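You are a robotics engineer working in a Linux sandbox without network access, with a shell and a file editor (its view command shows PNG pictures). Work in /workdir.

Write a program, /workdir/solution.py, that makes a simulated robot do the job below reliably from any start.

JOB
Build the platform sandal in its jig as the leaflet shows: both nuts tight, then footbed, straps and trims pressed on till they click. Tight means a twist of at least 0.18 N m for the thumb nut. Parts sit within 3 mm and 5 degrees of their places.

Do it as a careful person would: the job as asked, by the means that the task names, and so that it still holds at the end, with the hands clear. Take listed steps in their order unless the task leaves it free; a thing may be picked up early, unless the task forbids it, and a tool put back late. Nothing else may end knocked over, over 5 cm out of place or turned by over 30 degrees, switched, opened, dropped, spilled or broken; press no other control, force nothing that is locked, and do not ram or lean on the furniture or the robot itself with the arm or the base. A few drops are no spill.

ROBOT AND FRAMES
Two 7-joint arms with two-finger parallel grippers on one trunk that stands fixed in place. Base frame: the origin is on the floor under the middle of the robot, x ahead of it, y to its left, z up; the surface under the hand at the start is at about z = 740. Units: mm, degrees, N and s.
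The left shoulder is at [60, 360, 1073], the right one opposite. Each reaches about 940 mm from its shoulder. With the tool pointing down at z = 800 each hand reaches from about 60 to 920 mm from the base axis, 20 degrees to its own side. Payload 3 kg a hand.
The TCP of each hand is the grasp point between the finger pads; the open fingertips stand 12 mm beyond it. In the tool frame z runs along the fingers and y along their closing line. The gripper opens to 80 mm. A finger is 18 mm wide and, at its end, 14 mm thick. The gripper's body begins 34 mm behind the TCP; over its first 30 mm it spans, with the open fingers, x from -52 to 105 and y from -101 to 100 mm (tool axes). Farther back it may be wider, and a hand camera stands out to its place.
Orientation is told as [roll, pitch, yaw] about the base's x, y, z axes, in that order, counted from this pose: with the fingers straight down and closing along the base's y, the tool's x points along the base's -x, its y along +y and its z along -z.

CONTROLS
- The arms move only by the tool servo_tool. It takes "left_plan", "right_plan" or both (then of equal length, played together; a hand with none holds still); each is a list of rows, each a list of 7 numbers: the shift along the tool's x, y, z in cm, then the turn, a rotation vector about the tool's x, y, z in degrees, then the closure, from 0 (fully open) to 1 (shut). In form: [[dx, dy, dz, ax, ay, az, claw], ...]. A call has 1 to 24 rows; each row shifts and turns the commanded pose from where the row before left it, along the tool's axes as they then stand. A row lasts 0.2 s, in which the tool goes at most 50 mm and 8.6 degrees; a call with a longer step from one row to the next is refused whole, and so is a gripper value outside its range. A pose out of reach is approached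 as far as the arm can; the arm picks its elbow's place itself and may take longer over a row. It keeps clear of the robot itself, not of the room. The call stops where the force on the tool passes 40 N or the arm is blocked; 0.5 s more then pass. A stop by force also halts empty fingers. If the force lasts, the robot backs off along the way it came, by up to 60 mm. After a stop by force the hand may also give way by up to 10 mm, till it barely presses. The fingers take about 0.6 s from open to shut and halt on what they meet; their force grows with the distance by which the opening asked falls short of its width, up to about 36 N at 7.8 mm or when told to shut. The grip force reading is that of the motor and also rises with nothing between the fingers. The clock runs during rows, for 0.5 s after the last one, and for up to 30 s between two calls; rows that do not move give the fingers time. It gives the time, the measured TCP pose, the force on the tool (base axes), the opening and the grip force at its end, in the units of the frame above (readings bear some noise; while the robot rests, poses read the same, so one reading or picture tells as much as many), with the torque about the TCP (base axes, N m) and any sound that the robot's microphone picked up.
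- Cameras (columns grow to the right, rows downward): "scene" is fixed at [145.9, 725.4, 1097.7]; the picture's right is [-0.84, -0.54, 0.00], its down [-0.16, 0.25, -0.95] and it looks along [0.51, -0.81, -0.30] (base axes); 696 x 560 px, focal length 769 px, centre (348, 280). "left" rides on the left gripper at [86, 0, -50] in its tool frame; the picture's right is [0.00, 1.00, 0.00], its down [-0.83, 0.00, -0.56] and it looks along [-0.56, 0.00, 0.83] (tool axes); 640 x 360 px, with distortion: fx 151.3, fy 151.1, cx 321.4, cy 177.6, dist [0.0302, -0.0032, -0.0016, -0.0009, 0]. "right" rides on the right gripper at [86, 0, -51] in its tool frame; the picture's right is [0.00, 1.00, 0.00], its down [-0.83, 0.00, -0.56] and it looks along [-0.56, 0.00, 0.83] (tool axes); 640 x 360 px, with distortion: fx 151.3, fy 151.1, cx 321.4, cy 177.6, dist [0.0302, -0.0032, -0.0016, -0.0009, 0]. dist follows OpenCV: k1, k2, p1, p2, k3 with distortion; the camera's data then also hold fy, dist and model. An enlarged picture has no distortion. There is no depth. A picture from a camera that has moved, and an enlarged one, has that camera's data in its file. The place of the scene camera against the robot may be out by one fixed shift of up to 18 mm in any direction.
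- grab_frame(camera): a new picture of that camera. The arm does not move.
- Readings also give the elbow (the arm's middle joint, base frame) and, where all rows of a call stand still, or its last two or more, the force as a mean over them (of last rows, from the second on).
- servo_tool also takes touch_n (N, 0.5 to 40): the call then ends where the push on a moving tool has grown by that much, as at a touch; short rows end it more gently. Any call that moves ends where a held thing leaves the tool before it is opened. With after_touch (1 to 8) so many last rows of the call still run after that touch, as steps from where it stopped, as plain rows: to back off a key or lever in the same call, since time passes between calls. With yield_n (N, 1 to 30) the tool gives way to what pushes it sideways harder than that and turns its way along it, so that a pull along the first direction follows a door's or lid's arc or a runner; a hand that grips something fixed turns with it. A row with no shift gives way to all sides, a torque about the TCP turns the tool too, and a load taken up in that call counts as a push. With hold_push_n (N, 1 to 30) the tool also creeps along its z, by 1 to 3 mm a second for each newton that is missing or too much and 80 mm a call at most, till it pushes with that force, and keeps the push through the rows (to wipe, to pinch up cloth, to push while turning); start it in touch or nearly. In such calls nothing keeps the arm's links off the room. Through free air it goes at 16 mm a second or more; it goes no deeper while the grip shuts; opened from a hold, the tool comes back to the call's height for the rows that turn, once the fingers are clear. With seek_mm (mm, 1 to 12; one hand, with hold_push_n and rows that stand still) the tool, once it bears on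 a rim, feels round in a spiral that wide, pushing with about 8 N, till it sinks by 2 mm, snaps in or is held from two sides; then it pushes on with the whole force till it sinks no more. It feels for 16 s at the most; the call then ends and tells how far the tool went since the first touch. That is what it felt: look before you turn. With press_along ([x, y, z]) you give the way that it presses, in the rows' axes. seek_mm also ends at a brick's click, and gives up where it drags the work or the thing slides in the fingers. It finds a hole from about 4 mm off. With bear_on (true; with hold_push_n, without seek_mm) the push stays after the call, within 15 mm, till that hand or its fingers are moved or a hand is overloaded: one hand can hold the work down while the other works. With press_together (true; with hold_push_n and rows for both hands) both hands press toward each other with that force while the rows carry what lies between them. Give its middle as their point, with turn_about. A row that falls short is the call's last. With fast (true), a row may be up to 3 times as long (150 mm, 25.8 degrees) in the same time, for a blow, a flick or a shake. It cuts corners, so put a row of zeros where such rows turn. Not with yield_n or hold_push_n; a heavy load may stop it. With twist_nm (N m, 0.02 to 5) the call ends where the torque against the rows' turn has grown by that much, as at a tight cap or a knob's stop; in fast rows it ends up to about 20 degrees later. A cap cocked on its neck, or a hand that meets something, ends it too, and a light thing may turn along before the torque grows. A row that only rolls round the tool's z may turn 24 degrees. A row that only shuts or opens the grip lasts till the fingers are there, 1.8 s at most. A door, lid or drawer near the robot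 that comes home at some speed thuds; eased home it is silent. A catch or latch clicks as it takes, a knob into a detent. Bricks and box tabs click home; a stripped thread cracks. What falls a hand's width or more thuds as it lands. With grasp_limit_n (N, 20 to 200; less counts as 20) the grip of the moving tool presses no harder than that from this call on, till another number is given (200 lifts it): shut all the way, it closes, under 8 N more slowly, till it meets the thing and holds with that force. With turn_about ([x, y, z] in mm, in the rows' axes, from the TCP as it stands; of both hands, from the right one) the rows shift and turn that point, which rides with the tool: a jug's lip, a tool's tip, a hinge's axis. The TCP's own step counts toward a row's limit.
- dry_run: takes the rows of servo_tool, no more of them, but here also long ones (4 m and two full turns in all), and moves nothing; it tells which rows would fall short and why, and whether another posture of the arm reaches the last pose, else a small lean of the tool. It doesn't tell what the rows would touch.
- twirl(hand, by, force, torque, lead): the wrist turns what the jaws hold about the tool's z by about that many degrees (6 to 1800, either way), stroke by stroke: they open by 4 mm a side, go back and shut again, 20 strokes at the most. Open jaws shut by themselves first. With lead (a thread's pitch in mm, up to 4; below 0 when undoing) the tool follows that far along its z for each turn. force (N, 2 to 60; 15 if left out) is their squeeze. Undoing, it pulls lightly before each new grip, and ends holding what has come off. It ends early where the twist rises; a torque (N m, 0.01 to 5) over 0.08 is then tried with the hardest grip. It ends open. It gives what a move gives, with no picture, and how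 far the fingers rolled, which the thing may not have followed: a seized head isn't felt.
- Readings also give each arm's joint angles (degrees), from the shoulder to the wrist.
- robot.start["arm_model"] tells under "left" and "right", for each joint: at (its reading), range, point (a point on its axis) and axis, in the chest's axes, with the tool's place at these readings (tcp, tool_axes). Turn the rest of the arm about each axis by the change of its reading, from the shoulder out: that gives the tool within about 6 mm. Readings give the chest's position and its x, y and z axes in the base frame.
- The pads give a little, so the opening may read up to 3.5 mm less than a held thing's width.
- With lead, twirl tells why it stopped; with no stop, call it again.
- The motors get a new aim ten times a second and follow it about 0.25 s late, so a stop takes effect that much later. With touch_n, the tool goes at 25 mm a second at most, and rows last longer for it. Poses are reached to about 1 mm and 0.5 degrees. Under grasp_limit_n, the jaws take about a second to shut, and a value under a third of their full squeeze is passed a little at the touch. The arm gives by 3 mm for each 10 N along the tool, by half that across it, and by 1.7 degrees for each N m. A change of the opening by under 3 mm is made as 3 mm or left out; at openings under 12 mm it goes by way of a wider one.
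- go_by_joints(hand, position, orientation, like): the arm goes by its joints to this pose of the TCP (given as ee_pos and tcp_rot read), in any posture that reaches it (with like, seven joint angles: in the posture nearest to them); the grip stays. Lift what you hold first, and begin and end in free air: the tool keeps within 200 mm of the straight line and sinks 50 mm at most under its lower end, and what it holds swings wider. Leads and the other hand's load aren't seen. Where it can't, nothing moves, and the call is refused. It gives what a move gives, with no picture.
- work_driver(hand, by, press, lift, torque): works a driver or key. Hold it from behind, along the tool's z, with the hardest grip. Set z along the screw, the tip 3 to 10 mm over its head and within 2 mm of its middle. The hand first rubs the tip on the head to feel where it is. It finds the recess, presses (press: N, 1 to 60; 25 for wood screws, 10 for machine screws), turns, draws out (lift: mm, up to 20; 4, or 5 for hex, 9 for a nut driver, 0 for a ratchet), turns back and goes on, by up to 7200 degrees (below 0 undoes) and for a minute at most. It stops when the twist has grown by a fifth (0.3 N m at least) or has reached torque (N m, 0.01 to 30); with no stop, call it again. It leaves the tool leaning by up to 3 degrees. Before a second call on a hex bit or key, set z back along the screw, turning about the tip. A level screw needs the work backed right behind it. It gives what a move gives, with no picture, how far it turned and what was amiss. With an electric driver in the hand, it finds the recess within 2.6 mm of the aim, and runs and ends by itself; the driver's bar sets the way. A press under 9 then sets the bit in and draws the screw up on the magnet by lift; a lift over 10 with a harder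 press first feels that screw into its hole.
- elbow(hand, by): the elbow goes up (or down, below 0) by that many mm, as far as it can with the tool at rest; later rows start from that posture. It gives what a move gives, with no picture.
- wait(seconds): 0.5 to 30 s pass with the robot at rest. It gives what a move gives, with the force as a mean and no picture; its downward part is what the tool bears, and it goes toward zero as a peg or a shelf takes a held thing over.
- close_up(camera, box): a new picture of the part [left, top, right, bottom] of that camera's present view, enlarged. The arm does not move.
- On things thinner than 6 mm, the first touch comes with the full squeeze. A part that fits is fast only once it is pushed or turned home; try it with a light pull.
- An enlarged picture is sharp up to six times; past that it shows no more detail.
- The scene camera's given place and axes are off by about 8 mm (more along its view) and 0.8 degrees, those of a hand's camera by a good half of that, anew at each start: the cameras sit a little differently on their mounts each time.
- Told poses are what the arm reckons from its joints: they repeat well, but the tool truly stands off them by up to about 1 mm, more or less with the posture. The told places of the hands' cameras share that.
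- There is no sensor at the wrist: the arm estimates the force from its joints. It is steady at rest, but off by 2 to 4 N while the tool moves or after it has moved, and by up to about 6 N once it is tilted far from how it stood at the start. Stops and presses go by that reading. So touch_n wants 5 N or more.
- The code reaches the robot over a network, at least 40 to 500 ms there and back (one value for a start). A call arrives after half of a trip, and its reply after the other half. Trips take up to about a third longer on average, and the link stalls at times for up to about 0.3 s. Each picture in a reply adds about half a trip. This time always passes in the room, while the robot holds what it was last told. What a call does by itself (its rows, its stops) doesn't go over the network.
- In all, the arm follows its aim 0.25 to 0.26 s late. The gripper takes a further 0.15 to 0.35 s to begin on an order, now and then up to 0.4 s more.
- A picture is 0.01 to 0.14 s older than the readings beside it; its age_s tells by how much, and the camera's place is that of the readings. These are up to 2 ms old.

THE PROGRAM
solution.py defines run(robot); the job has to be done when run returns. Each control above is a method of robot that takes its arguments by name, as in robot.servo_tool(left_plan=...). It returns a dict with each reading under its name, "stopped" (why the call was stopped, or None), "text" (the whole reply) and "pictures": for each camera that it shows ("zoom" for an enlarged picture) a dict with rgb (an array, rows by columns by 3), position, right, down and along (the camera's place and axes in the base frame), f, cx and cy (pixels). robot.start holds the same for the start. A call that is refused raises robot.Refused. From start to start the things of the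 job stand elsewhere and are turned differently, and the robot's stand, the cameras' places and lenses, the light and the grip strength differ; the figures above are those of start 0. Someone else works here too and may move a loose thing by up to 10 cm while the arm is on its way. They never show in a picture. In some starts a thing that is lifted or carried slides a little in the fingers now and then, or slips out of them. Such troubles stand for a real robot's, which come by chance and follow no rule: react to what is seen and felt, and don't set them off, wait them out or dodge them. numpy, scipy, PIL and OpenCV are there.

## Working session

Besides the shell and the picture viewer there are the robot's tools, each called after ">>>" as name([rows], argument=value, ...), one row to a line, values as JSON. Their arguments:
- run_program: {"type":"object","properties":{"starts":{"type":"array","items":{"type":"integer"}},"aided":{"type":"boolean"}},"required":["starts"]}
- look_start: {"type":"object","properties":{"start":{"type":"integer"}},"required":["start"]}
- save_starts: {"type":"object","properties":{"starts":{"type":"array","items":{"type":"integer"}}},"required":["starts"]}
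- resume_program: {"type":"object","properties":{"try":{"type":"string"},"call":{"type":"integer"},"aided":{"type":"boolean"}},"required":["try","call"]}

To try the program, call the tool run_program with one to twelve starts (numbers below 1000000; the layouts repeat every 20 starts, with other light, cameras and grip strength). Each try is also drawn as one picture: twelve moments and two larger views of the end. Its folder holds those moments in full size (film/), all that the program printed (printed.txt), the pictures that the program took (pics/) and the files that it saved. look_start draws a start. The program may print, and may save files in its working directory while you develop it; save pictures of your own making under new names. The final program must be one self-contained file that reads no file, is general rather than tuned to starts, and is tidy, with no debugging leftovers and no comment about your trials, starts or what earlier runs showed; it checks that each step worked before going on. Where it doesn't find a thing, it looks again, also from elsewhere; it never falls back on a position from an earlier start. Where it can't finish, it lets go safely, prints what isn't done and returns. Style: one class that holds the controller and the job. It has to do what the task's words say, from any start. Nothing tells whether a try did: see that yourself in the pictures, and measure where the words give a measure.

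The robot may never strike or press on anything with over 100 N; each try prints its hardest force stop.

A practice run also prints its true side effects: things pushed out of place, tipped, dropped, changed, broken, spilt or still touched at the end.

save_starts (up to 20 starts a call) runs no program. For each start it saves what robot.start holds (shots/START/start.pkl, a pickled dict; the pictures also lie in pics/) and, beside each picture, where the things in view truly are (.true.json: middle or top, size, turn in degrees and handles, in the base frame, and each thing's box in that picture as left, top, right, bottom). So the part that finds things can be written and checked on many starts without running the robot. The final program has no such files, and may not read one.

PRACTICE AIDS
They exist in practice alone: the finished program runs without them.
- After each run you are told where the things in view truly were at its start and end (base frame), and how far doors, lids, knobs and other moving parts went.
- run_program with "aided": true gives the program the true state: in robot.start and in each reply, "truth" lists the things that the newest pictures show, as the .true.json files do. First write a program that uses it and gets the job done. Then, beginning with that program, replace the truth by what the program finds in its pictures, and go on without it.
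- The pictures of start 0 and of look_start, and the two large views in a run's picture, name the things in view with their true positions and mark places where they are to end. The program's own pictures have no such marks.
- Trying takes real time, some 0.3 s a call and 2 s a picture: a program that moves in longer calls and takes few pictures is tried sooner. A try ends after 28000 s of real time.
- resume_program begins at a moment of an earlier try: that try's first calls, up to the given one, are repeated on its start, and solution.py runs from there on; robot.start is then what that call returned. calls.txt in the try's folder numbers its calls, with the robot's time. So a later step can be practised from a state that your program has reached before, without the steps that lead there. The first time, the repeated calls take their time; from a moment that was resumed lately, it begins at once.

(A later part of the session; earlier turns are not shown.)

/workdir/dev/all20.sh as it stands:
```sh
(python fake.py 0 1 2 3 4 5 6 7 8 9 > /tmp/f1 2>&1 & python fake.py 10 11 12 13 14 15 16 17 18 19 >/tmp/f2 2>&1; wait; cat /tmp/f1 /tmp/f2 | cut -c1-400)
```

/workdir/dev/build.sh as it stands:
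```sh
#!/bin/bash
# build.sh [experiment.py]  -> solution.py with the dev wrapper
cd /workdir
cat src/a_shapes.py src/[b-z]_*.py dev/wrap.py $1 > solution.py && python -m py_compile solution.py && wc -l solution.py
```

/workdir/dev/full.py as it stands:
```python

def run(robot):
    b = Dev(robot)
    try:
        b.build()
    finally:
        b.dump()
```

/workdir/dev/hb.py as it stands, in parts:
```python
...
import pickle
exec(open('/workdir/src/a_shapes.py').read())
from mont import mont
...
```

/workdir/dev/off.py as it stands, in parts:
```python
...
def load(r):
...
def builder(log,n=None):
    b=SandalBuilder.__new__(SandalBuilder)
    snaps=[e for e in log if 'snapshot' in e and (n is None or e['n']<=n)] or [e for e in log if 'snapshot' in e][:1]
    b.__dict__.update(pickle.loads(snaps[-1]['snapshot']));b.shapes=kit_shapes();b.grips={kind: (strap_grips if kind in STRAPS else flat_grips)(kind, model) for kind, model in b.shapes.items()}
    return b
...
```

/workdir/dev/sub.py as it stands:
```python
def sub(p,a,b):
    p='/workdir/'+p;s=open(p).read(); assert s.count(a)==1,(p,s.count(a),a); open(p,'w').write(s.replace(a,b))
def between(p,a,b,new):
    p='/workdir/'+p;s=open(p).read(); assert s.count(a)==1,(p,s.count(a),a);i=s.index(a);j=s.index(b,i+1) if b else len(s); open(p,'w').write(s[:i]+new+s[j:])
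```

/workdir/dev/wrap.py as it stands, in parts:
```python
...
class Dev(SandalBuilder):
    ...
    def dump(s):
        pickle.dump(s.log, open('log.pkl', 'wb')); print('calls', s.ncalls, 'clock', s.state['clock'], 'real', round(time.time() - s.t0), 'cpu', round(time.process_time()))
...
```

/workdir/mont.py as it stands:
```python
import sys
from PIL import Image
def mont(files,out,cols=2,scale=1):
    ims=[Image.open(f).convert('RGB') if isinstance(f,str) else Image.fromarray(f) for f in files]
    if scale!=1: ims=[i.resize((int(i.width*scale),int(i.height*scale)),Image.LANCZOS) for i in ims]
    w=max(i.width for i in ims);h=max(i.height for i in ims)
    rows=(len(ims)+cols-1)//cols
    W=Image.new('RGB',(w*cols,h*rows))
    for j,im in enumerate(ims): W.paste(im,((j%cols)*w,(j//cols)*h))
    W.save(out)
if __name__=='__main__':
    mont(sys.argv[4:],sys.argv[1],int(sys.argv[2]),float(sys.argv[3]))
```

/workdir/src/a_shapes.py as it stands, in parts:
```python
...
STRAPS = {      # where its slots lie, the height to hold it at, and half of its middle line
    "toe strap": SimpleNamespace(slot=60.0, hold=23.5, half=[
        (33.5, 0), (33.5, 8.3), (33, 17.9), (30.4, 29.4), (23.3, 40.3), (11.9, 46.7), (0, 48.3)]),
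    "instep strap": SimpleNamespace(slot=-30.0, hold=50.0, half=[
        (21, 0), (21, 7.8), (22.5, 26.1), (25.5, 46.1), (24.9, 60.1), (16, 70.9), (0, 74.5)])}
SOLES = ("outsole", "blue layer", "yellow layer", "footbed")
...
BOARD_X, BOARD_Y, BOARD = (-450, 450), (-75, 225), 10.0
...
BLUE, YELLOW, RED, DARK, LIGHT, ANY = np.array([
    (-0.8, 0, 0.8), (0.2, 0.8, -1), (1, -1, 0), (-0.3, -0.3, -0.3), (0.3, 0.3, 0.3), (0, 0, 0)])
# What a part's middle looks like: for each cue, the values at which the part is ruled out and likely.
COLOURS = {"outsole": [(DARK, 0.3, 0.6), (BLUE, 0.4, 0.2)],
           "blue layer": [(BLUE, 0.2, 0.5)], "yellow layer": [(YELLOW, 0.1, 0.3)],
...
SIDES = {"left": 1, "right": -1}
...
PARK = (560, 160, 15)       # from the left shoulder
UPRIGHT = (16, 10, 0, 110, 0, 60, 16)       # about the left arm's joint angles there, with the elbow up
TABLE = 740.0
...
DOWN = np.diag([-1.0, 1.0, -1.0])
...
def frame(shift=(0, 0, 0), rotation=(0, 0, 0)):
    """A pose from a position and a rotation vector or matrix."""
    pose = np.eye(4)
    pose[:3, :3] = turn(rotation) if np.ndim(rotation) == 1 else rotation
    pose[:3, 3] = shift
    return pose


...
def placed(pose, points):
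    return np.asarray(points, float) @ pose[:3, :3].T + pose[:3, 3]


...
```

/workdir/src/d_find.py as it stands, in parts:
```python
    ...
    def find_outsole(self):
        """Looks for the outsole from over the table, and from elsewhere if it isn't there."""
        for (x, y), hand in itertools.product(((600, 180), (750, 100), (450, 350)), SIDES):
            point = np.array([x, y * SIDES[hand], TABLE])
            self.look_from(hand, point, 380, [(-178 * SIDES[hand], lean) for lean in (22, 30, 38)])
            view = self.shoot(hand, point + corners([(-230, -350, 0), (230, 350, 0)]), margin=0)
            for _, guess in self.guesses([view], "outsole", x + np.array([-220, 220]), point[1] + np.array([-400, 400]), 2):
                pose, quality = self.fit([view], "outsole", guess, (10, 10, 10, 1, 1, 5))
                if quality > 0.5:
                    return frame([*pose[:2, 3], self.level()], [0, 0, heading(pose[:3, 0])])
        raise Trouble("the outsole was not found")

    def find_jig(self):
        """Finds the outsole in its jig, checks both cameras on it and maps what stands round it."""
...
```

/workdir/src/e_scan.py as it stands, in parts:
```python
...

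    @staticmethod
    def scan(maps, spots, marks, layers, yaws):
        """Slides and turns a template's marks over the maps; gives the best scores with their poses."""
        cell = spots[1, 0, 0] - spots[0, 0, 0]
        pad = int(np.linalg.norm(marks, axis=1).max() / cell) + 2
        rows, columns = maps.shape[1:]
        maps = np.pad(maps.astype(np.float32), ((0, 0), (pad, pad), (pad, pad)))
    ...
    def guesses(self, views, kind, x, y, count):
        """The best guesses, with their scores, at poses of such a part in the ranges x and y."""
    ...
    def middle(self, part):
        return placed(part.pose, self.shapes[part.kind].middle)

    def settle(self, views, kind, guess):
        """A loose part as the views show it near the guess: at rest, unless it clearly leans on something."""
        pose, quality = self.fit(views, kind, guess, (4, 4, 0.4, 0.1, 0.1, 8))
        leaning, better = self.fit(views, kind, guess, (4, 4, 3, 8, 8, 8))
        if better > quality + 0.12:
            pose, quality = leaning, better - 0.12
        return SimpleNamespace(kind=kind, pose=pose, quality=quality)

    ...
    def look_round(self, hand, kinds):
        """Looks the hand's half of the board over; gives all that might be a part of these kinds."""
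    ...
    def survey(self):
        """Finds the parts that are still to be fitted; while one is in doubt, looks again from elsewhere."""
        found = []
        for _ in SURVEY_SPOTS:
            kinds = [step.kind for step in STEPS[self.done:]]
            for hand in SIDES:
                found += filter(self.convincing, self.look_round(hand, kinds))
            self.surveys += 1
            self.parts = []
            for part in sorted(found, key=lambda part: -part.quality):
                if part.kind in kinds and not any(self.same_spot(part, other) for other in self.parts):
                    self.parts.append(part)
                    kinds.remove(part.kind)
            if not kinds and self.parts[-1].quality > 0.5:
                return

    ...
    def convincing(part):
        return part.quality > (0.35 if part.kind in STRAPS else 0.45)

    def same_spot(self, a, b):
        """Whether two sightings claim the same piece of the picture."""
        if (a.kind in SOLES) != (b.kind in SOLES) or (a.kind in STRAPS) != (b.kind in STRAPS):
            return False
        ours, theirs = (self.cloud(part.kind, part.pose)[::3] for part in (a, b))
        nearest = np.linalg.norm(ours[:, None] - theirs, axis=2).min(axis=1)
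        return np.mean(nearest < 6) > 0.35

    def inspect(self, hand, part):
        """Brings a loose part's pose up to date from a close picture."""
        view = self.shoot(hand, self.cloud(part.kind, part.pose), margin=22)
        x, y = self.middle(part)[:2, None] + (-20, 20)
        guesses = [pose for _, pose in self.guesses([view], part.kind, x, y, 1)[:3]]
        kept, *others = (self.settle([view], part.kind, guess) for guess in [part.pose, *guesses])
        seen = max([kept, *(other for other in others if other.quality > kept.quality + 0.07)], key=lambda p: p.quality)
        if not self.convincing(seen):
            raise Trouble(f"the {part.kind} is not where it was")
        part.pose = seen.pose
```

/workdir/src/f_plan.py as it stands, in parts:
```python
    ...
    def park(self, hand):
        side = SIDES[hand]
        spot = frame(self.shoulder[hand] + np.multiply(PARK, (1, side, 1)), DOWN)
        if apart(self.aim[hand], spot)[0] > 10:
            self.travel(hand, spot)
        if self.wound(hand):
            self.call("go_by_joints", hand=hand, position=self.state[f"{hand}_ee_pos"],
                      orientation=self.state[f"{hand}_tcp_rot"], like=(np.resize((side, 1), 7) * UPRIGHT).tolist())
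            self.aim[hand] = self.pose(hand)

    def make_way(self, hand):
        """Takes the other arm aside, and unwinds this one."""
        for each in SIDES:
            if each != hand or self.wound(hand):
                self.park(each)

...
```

```bash
cd /workdir/dev; python - <<'E'
from sub import *
sub('src/a_shapes.py','(BLUE, 0.4, 0.2)]','(BLUE, 0.6, 0.3)]')
sub('src/d_find.py','if quality > 0.5:','if quality > 0.6:')
E
cat > soles.py <<'E'
from off import *
for d in sorted(glob.glob(f'/workdir/runs/{sys.argv[1]}*')):
    log,V=load(d);S=[v for v in V if v.tag.endswith(('survey/survey','look_round'))];out=[]
    for k in range(0,min(len(S),18),3):
        vs=S[k:k+3];b=builder(log,vs[0].n);hand=vs[0].hand
        if b.done>7 or len(vs)<3: continue
        outward = np.sign(b.board[1, 0]) * SIDES[hand]
        ends = placed(b.board, [(-40 * outward, BOARD_Y[0] - 220, 0), (520 * outward, BOARD_Y[1] + 50, 0)])
        x,y=np.sort(ends, axis=0).T[:2]
        T=[t for t in vs[1].truth if ('layer' in t['name'] or 'footbed' in t['name']) and t['centre'][2]<762 and y[0]<t['centre'][1]<y[1]];best=[0]*len(T);false=0
        for kind in SOLES[1:]:
            for sc,g in b.guesses(vs,kind,x,y,4):
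                p=b.settle(vs,kind,g);dd=[np.linalg.norm(b.middle(p)-t['centre']) for t in T]
                if dd and min(dd)<5: best[np.argmin(dd)]=max(best[np.argmin(dd)],round(p.quality,2))
                elif p.quality>0.4: best.append(('F',kind[:3],b.middle(p).round().tolist(),round(p.quality,2)))
        out.append(best)
    print(d[-7:],*out)
E
(python soles.py 021_start2[0-5] > /tmp/o1 2>&1 & python soles.py 021_start2[678] >/tmp/o2 2>&1 &  python soles.py 021_start3 >/tmp/o3 2>&1; wait; cat /tmp/o1 /tmp/o2 /tmp/o3); nproc
```

```text
start20 [0.86, 0.84, 0.85, ('F', 'blu', [663.0, 285.0, 755.0], 0.4), ('F', 'blu', [663.0, 243.0, 755.0], 0.42)] [0.84, 0.9, 0.82, ('F', 'yel', [273.0, -349.0, 745.0], 0.45), ('F', 'yel', [274.0, -329.0, 745.0], 0.47), ('F', 'yel', [273.0, -282.0, 745.0], 0.43)]
start21 [0.75, 0.7, 0.68, ('F', 'yel', [713.0, 403.0, 755.0], 0.4)] [0.81, 0.87, 0.81, ('F', 'yel', [274.0, -341.0, 745.0], 0.43), ('F', 'yel', [274.0, -316.0, 745.0], 0.43)] [('F', 'blu', [581.0, -71.0, 755.0], 0.46), ('F', 'blu', [582.0, -89.0, 755.0], 0.4), ('F', 'blu', [586.0, -127.0, 755.0], 0.44)] [0.84, ('F', 'blu', [587.0, -25.0, 755.0], 0.42), ('F', 'blu', [584.0, -75.0, 755.0], 0.42), ('F', 'blu', [587.0, -43.0, 755.0], 0.48)]
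start23 [0.87, 0.8, 0.82, ('F', 'blu', [663.0, 293.0, 755.0], 0.41)] [0.81, 0.9, 0.84, ('F', 'yel', [275.0, -345.0, 745.0], 0.48), ('F', 'yel', [275.0, -357.0, 745.0], 0.45)]
start24 [0.69, 0.75, 0.71, ('F', 'blu', [591.0, 270.0, 756.0], 0.41), ('F', 'yel', [706.0, 343.0, 756.0], 0.4)] [0.74, 0.81, 0.68, ('F', 'blu', [594.0, -419.0, 756.0], 0.46), ('F', 'yel', [276.0, -378.0, 746.0], 0.41)]
start25 [0.82, 0.73, 0.78, ('F', 'yel', [758.0, 318.0, 745.0], 0.4)] [0.8, 0.91, 0.82]
start26 [0.79, 0.72, 0.79, ('F', 'yel', [724.0, 383.0, 746.0], 0.41)] [0.65, 0.72, 0.62] [('F', 'blu', [581.0, -127.0, 756.0], 0.41), ('F', 'blu', [587.0, -184.0, 756.0], 0.45)] [0.78, ('F', 'blu', [580.0, -122.0, 756.0], 0.4)]
start27 [0.8, 0.71, 0.8] [0.62, 0.72, 0.68, ('F', 'yel', [276.0, -392.0, 745.0], 0.41), ('F', 'yel', [277.0, -374.0, 745.0], 0.42)] [0.75, ('F', 'blu', [582.0, -185.0, 755.0], 0.45)] [0.7, 0.78, ('F', 'blu', [582.0, -177.0, 755.0], 0.44), ('F', 'blu', [579.0, -154.0, 755.0], 0.42)] [0.77, ('F', 'blu', [567.0, -211.0, 755.0], 0.46)] [0.71, 0.84, ('F', 'blu', [575.0, -172.0, 755.0], 0.46), ('F', 'blu', [574.0, -156.0, 755.0], 0.49), ('F', 'blu', [573.0, -145.0, 755.0], 0.44)]
start28 [0.71, 0.6, 0.59] [0.7, 0.75, 0.65] [0.67, 0.68, 0.63, ('F', 'blu', [680.0, -34.0, 755.0], 0.51)] [0.75, 0.63, ('F', 'blu', [681.0, -29.0, 761.0], 0.67)] [0.71, 0.83, 0.83, ('F', 'blu', [678.0, -32.0, 760.0], 0.55)] [0.82, 0.86, ('F', 'blu', [677.0, -21.0, 755.0], 0.49), ('F', 'blu', [688.0, -67.0, 755.0], 0.42)]
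start30 [0.68, 0.66, 0.67] [0.82, 0.86, 0.81, ('F', 'yel', [275.0, -343.0, 747.0], 0.44)] [0.83, ('F', 'blu', [583.0, -37.0, 757.0], 0.46), ('F', 'blu', [583.0, -60.0, 757.0], 0.42)] [0.73, 0.8, ('F', 'blu', [585.0, -3.0, 757.0], 0.41), ('F', 'blu', [583.0, -27.0, 757.0], 0.43), ('F', 'foo', [594.0, -430.0, 759.0], 0.42)] [0.9, ('F', 'blu', [579.0, -40.0, 757.0], 0.44), ('F', 'blu', [577.0, -52.0, 757.0], 0.48), ('F', 'blu', [575.0, -66.0, 757.0], 0.49), ('F', 'yel', [277.0, 218.0, 747.0], 0.41), ('F', 'yel', [278.0, 320.0, 747.0], 0.43)] [0.82, 0.83, ('F', 'blu', [564.0, 2.0, 757.0], 0.43), ('F', 'blu', [572.0, -15.0, 757.0], 0.52), ('F', 'blu', [573.0, -27.0, 757.0], 0.5), ('F', 'yel', [278.0, -446.0, 747.0], 0.46)]
start31 [0.84, 0.79, 0.81] [0.74, 0.8, 0.71]
start35 [0.84, 0.82, 0.79, ('F', 'blu', [712.0, 284.0, 756.0], 0.4), ('F', 'blu', [711.0, 241.0, 756.0], 0.41)] [0.77, 0.81, 0.71] [0.82, 0.9, 0.82, ('F', 'blu', [711.0, 242.0, 755.0], 0.41)] [0.82, 0.8, 0.73]
2
```

```bash
cd /workdir/dev; python - <<'E'
from sub import *
S='src/e_scan.py'
between(S,"    @staticmethod\n    def convincing","    def same_spot",'''    @staticmethod
    def certainty(part):
        """By how much a sighting fits better than a mistaken one can."""
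        return part.quality - (0.35 if part.kind in STRAPS else 0.52 if part.kind in SOLES else 0.45)

''')
sub(S,'found += filter(self.convincing, self.look_round(hand, kinds))','found += [part for part in self.look_round(hand, kinds) if self.certainty(part) > 0]')
sub(S,'sorted(found, key=lambda part: -part.quality)','sorted(found, key=self.certainty, reverse=True)')
sub(S,'self.parts[-1].quality > 0.5','self.certainty(self.parts[-1]) > 0.1')
sub(S,'if not self.convincing(seen):','if self.certainty(seen) < 0:')
E
cat > /tmp/exp.py <<'E'

def run(robot):
    b = Dev(robot)
    try:
        b.find_jig(); b.survey(); b.make_way('left'); b.make_way('right')
        for e in b.log:
            if e.get('control') == 'go_by_joints':
                p = [x for x in b.log if 'control' in x and x['n'] < e['n'] and 'left_ee_pos' in x['reply']][-1]; h = e['args']['hand']
                print(e['n'], h, p['reply'][h + '_joint angles'], e['reply'][h + '_joint angles'], e['reply'][h + '_ee_pos'], e['reply']['clock'] - p['reply']['clock'], e['reply']['stopped'])
    finally:
        b.dump()
E
bash build.sh /tmp/exp.py; bash all20.sh
```

```text
1499 solution.py
0 30s r:blu r:yel l:blu r:but/15 > l:yel l:blu r:nut l:nut drag/0 r:foo l:toeW/20(16) > r:toe/45 l:insW/20(13) > l:ins/40 r:dai r:but
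1 33s r:blu r:yel l:blu r:but > l:yel l:blu r:nut l:nut drag/0 r:foo l:toeW/20(16) > r:toe/45 r:insW(10) > l:ins/45 r:dai r:but
2 15s r:blu r:yel l:blu r:nut/15 > r:yel l:blu r:nut r:nut drag/0 r:foo r:toe/15(16) > r:toe/45(11) r:insW/20(12) > l:ins/45 r:dai r:but
3 53s r:blu r:yel l:blu r:but > r:nut > l:yel l:blu r:nut(9) r:nut drag/0 r:foo l:toeW/20(16) > r:toe/45 r:ins/15 r:dai r:but
4 33s r:blu r:yel l:blu r:dai > r:nut > l:yel l:blu r:nut r:nut drag/0 r:foo r:insW(18) > r:toe/15 r:ins > l:ins/45 r:dai r:but
5 17s r:blu r:yel l:blu r:yel drag/0 l:blu r:nut(9) r:nut drag/0 r:foo r:toeW/20(15) > r:toe/45 r:insW(10) > l:ins/45 r:dai r:but
6 33s r:blu r:yel l:blu r:insW/20(14) > r:nut > l:yel drag/0 l:blu r:nut(10) r:nut drag/0 r:foo r:toe/15 r:ins > l:ins/45 r:dai r:but
7 32s r:blu r:yel l:blu r:but > r:yel l:blu r:nut r:nut drag/0 r:foo r:toe/15 r:insW > l:ins/40 r:dai r:but
8 96s r:blu r:yel l:blu r:dai/15 > r:but/15 > r:nut > l:nut/15 > l:toe/35 > l:yel l:blu r:nut l:toe/2 > l:nut drag/0 r:foo l:toe r:ins/15(13) > l:ins/45 r:dai r:but
9 38s l:blu r:yel r:blu r:insW/20(12) > r:nut > r:nut/15 > l:yel drag/0 l:blu l:nut r:nut drag/0 r:foo r:toe/15 r:ins > l:ins/45 r:dai r:but
10 12s r:blu r:yel l:blu l:yel l:blu r:nut(10) l:nut drag/0 r:foo l:toe/15 r:insW/20(12) > l:ins/45 r:dai r:but
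11 30s r:blu r:yel l:blu r:insW(16) > r:nut > r:yel drag/0 l:blu r:nut r:nut drag/0 r:foo r:toe/15 r:ins > l:ins/45 r:dai r:but
12 57s r:blu r:yel l:blu r:but > r:nut > r:nut/15 > l:yel drag/0 l:blu l:nut r:nut drag/0 r:foo l:toeW(13) > r:toe/45 r:ins > l:ins/40 r:dai r:but
13 38s r:blu r:yel l:blu r:but > r:nut > l:yel drag/0 l:blu r:nut r:nut drag/12 r:foo l:toe/15(13) > r:toe/45 r:ins/15(12) > l:ins/40 r:dai r:but
14 42s r:blu r:yel l:blu r:dai > r:but > l:yel l:blu l:nut(9) r:nut drag/0 r:foo r:ins/15(9) > r:toe/15 l:ins/45 r:dai r:but
15 36s r:blu r:yel l:blu r:but/24(12) > r:nut > l:yel l:blu r:nut r:nut drag/0 r:foo l:toeW/20(16) > r:toe/45 r:insW(11) > l:ins/45 r:dai r:but
16 24s r:blu r:yel l:blu l:yel l:blu l:nut r:nut/15(14) > r:nut drag/0 r:foo l:toeW/20(16) > r:toe/45 r:ins/15 r:dai r:but
17 32s r:blu r:yel l:blu r:nut/15(10) > l:yel drag/0 l:blu r:nut r:nut(12) > r:nut drag/0 r:foo r:toeW/20(17) > r:toe/40(10) r:insW/20(12) > l:ins/45 r:dai r:but
18 19s r:blu r:yel l:blu r:dai > r:yel l:blu r:nut r:nut drag/0 r:foo r:toeW(13) > r:toe/45 r:insW(9) > l:ins/45 r:dai r:but
19 41s r:blu r:yel l:blu r:but > l:yel l:blu r:nut r:nut drag/0 r:foo r:toeW(12) > r:toe/45 r:insW(10) > l:ins/45 r:dai r:but
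```

>>> run_program(starts=[29], aided=true)

```text
start 29: the program ran to its end; ended at 242 s after 158 calls; force stops 0; side effects: none; picture: runs/022_start29/film.png
truly, at the start (base frame, mm): platform layer middle [655.0, 160.0, 756.0], turned 0.0 degrees; platform layer middle [655.0, -310.0, 756.0], turned 0.0 degrees; platform layer middle [695.0, -423.0, 756.0], turned 178.0 degrees; platform layer middle [655.0, 50.0, 756.0], turned 0.0 degrees; platform layer middle [592.0, 307.0, 756.0], turned 167.0 degrees; thumb nut middle [653.0, -50.0, 755.0], turned 30.0 degrees; thumb nut middle [660.0, -228.0, 755.0], turned 59.0 degrees; sandal footbed middle [655.0, -530.0, 758.0], turned 0.0 degrees; toe strap middle [763.0, -72.0, 778.0], turned 0.0 degrees; instep strap middle [803.0, -168.0, 761.0], turned -22.0 degrees; daisy trim middle [673.0, -110.0, 758.0], turned -4.0 degrees; strap button middle [690.0, -158.0, 757.0], turned 90.0 degrees; sandal outsole middle [580.0, -130.0, 789.0], turned -90.0 degrees; sandal project board middle [655.0, -130.0, 748.0], turned -90.0 degrees
truly, at the end (base frame, mm): platform layer middle [655.0, 160.0, 756.0], turned 0.0 degrees; platform layer middle [655.0, -310.0, 756.0], turned 0.0 degrees; platform layer middle [695.0, -423.0, 756.0], turned 178.0 degrees; platform layer middle [655.0, 50.0, 756.0], turned 0.0 degrees; platform layer middle [592.0, 307.0, 756.0], turned 167.0 degrees; thumb nut middle [653.0, -50.0, 755.0], turned 30.0 degrees; thumb nut middle [660.0, -228.0, 755.0], turned 59.0 degrees; sandal footbed middle [655.0, -530.0, 758.0], turned 0.0 degrees; toe strap middle [763.0, -72.0, 778.0], turned 0.0 degrees; instep strap middle [803.0, -168.0, 761.0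], turned -22.0 degrees; daisy trim middle [673.0, -110.0, 758.0], turned -4.0 degrees; strap button middle [690.0, -158.0, 757.0], turned 90.0 degrees; napkin middle [640.0, 461.0, 756.0], its own corners [[776.0, 460.0, 741.0], [677.0, 420.0, 742.0], [550.0, 522.0, 741.0], [656.0, 583.0, 741.0]], 31% lying open; blue t-shirt middle [680.0, -745.0, 776.0], its own corners (two of the hem, then the upper outer ends) [[675.0, -666.0, 745.0], [683.0, -738.0, 745.0], [581.0, -794.0, 745.0], [756.0, -690.0, 745.0]], the middle of its top edge [657.0, -829.0, 749.0], 20% lying open; laundry tub middle [670.0, -742.0, 785.0], turned 0.0 degrees
28 left [51.0, 15.3, -72.4, 108.9, 16.1, 67.1, -27.4] [-13.2, 5.2, -2.9, 109.5, 0.5, 65.1, -16.5] [620.4, 520.1, 1088.3] 3.0 None
40 right [54.4, 18.9, -77.0, 108.3, 19.8, 68.5, -29.7] [-12.7, 5.4, -3.0, 108.9, 0.0, 65.9, -15.7] [622.1, -517.3, 1090.5] 3.1000000000000014 None
calls 158 clock 241.4 real 173 cpu 31
```

```bash
cd /workdir/dev; python - <<'E'
from sub import *
sub('src/a_shapes.py',"UPRIGHT = (16, 10, 0, 110, 0, 60, 16)       # about the left arm's joint angles there, with the elbow up","UPRIGHT = [-15, 5, 0, 110, 0, 65, -15]      # about an arm's joint angles there, with the elbow up")
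sub('src/f_plan.py','like=(np.resize((side, 1), 7) * UPRIGHT).tolist())','like=UPRIGHT)')
sub('src/f_plan.py','''        side = SIDES[hand]
        spot = frame(self.shoulder[hand] + np.multiply(PARK, (1, side, 1)), DOWN)''','''        spot = frame(self.shoulder[hand] + np.multiply(PARK, (1, SIDES[hand], 1)), DOWN)''')
E
bash build.sh dev/full.py
```

```text
1494 solution.py
```

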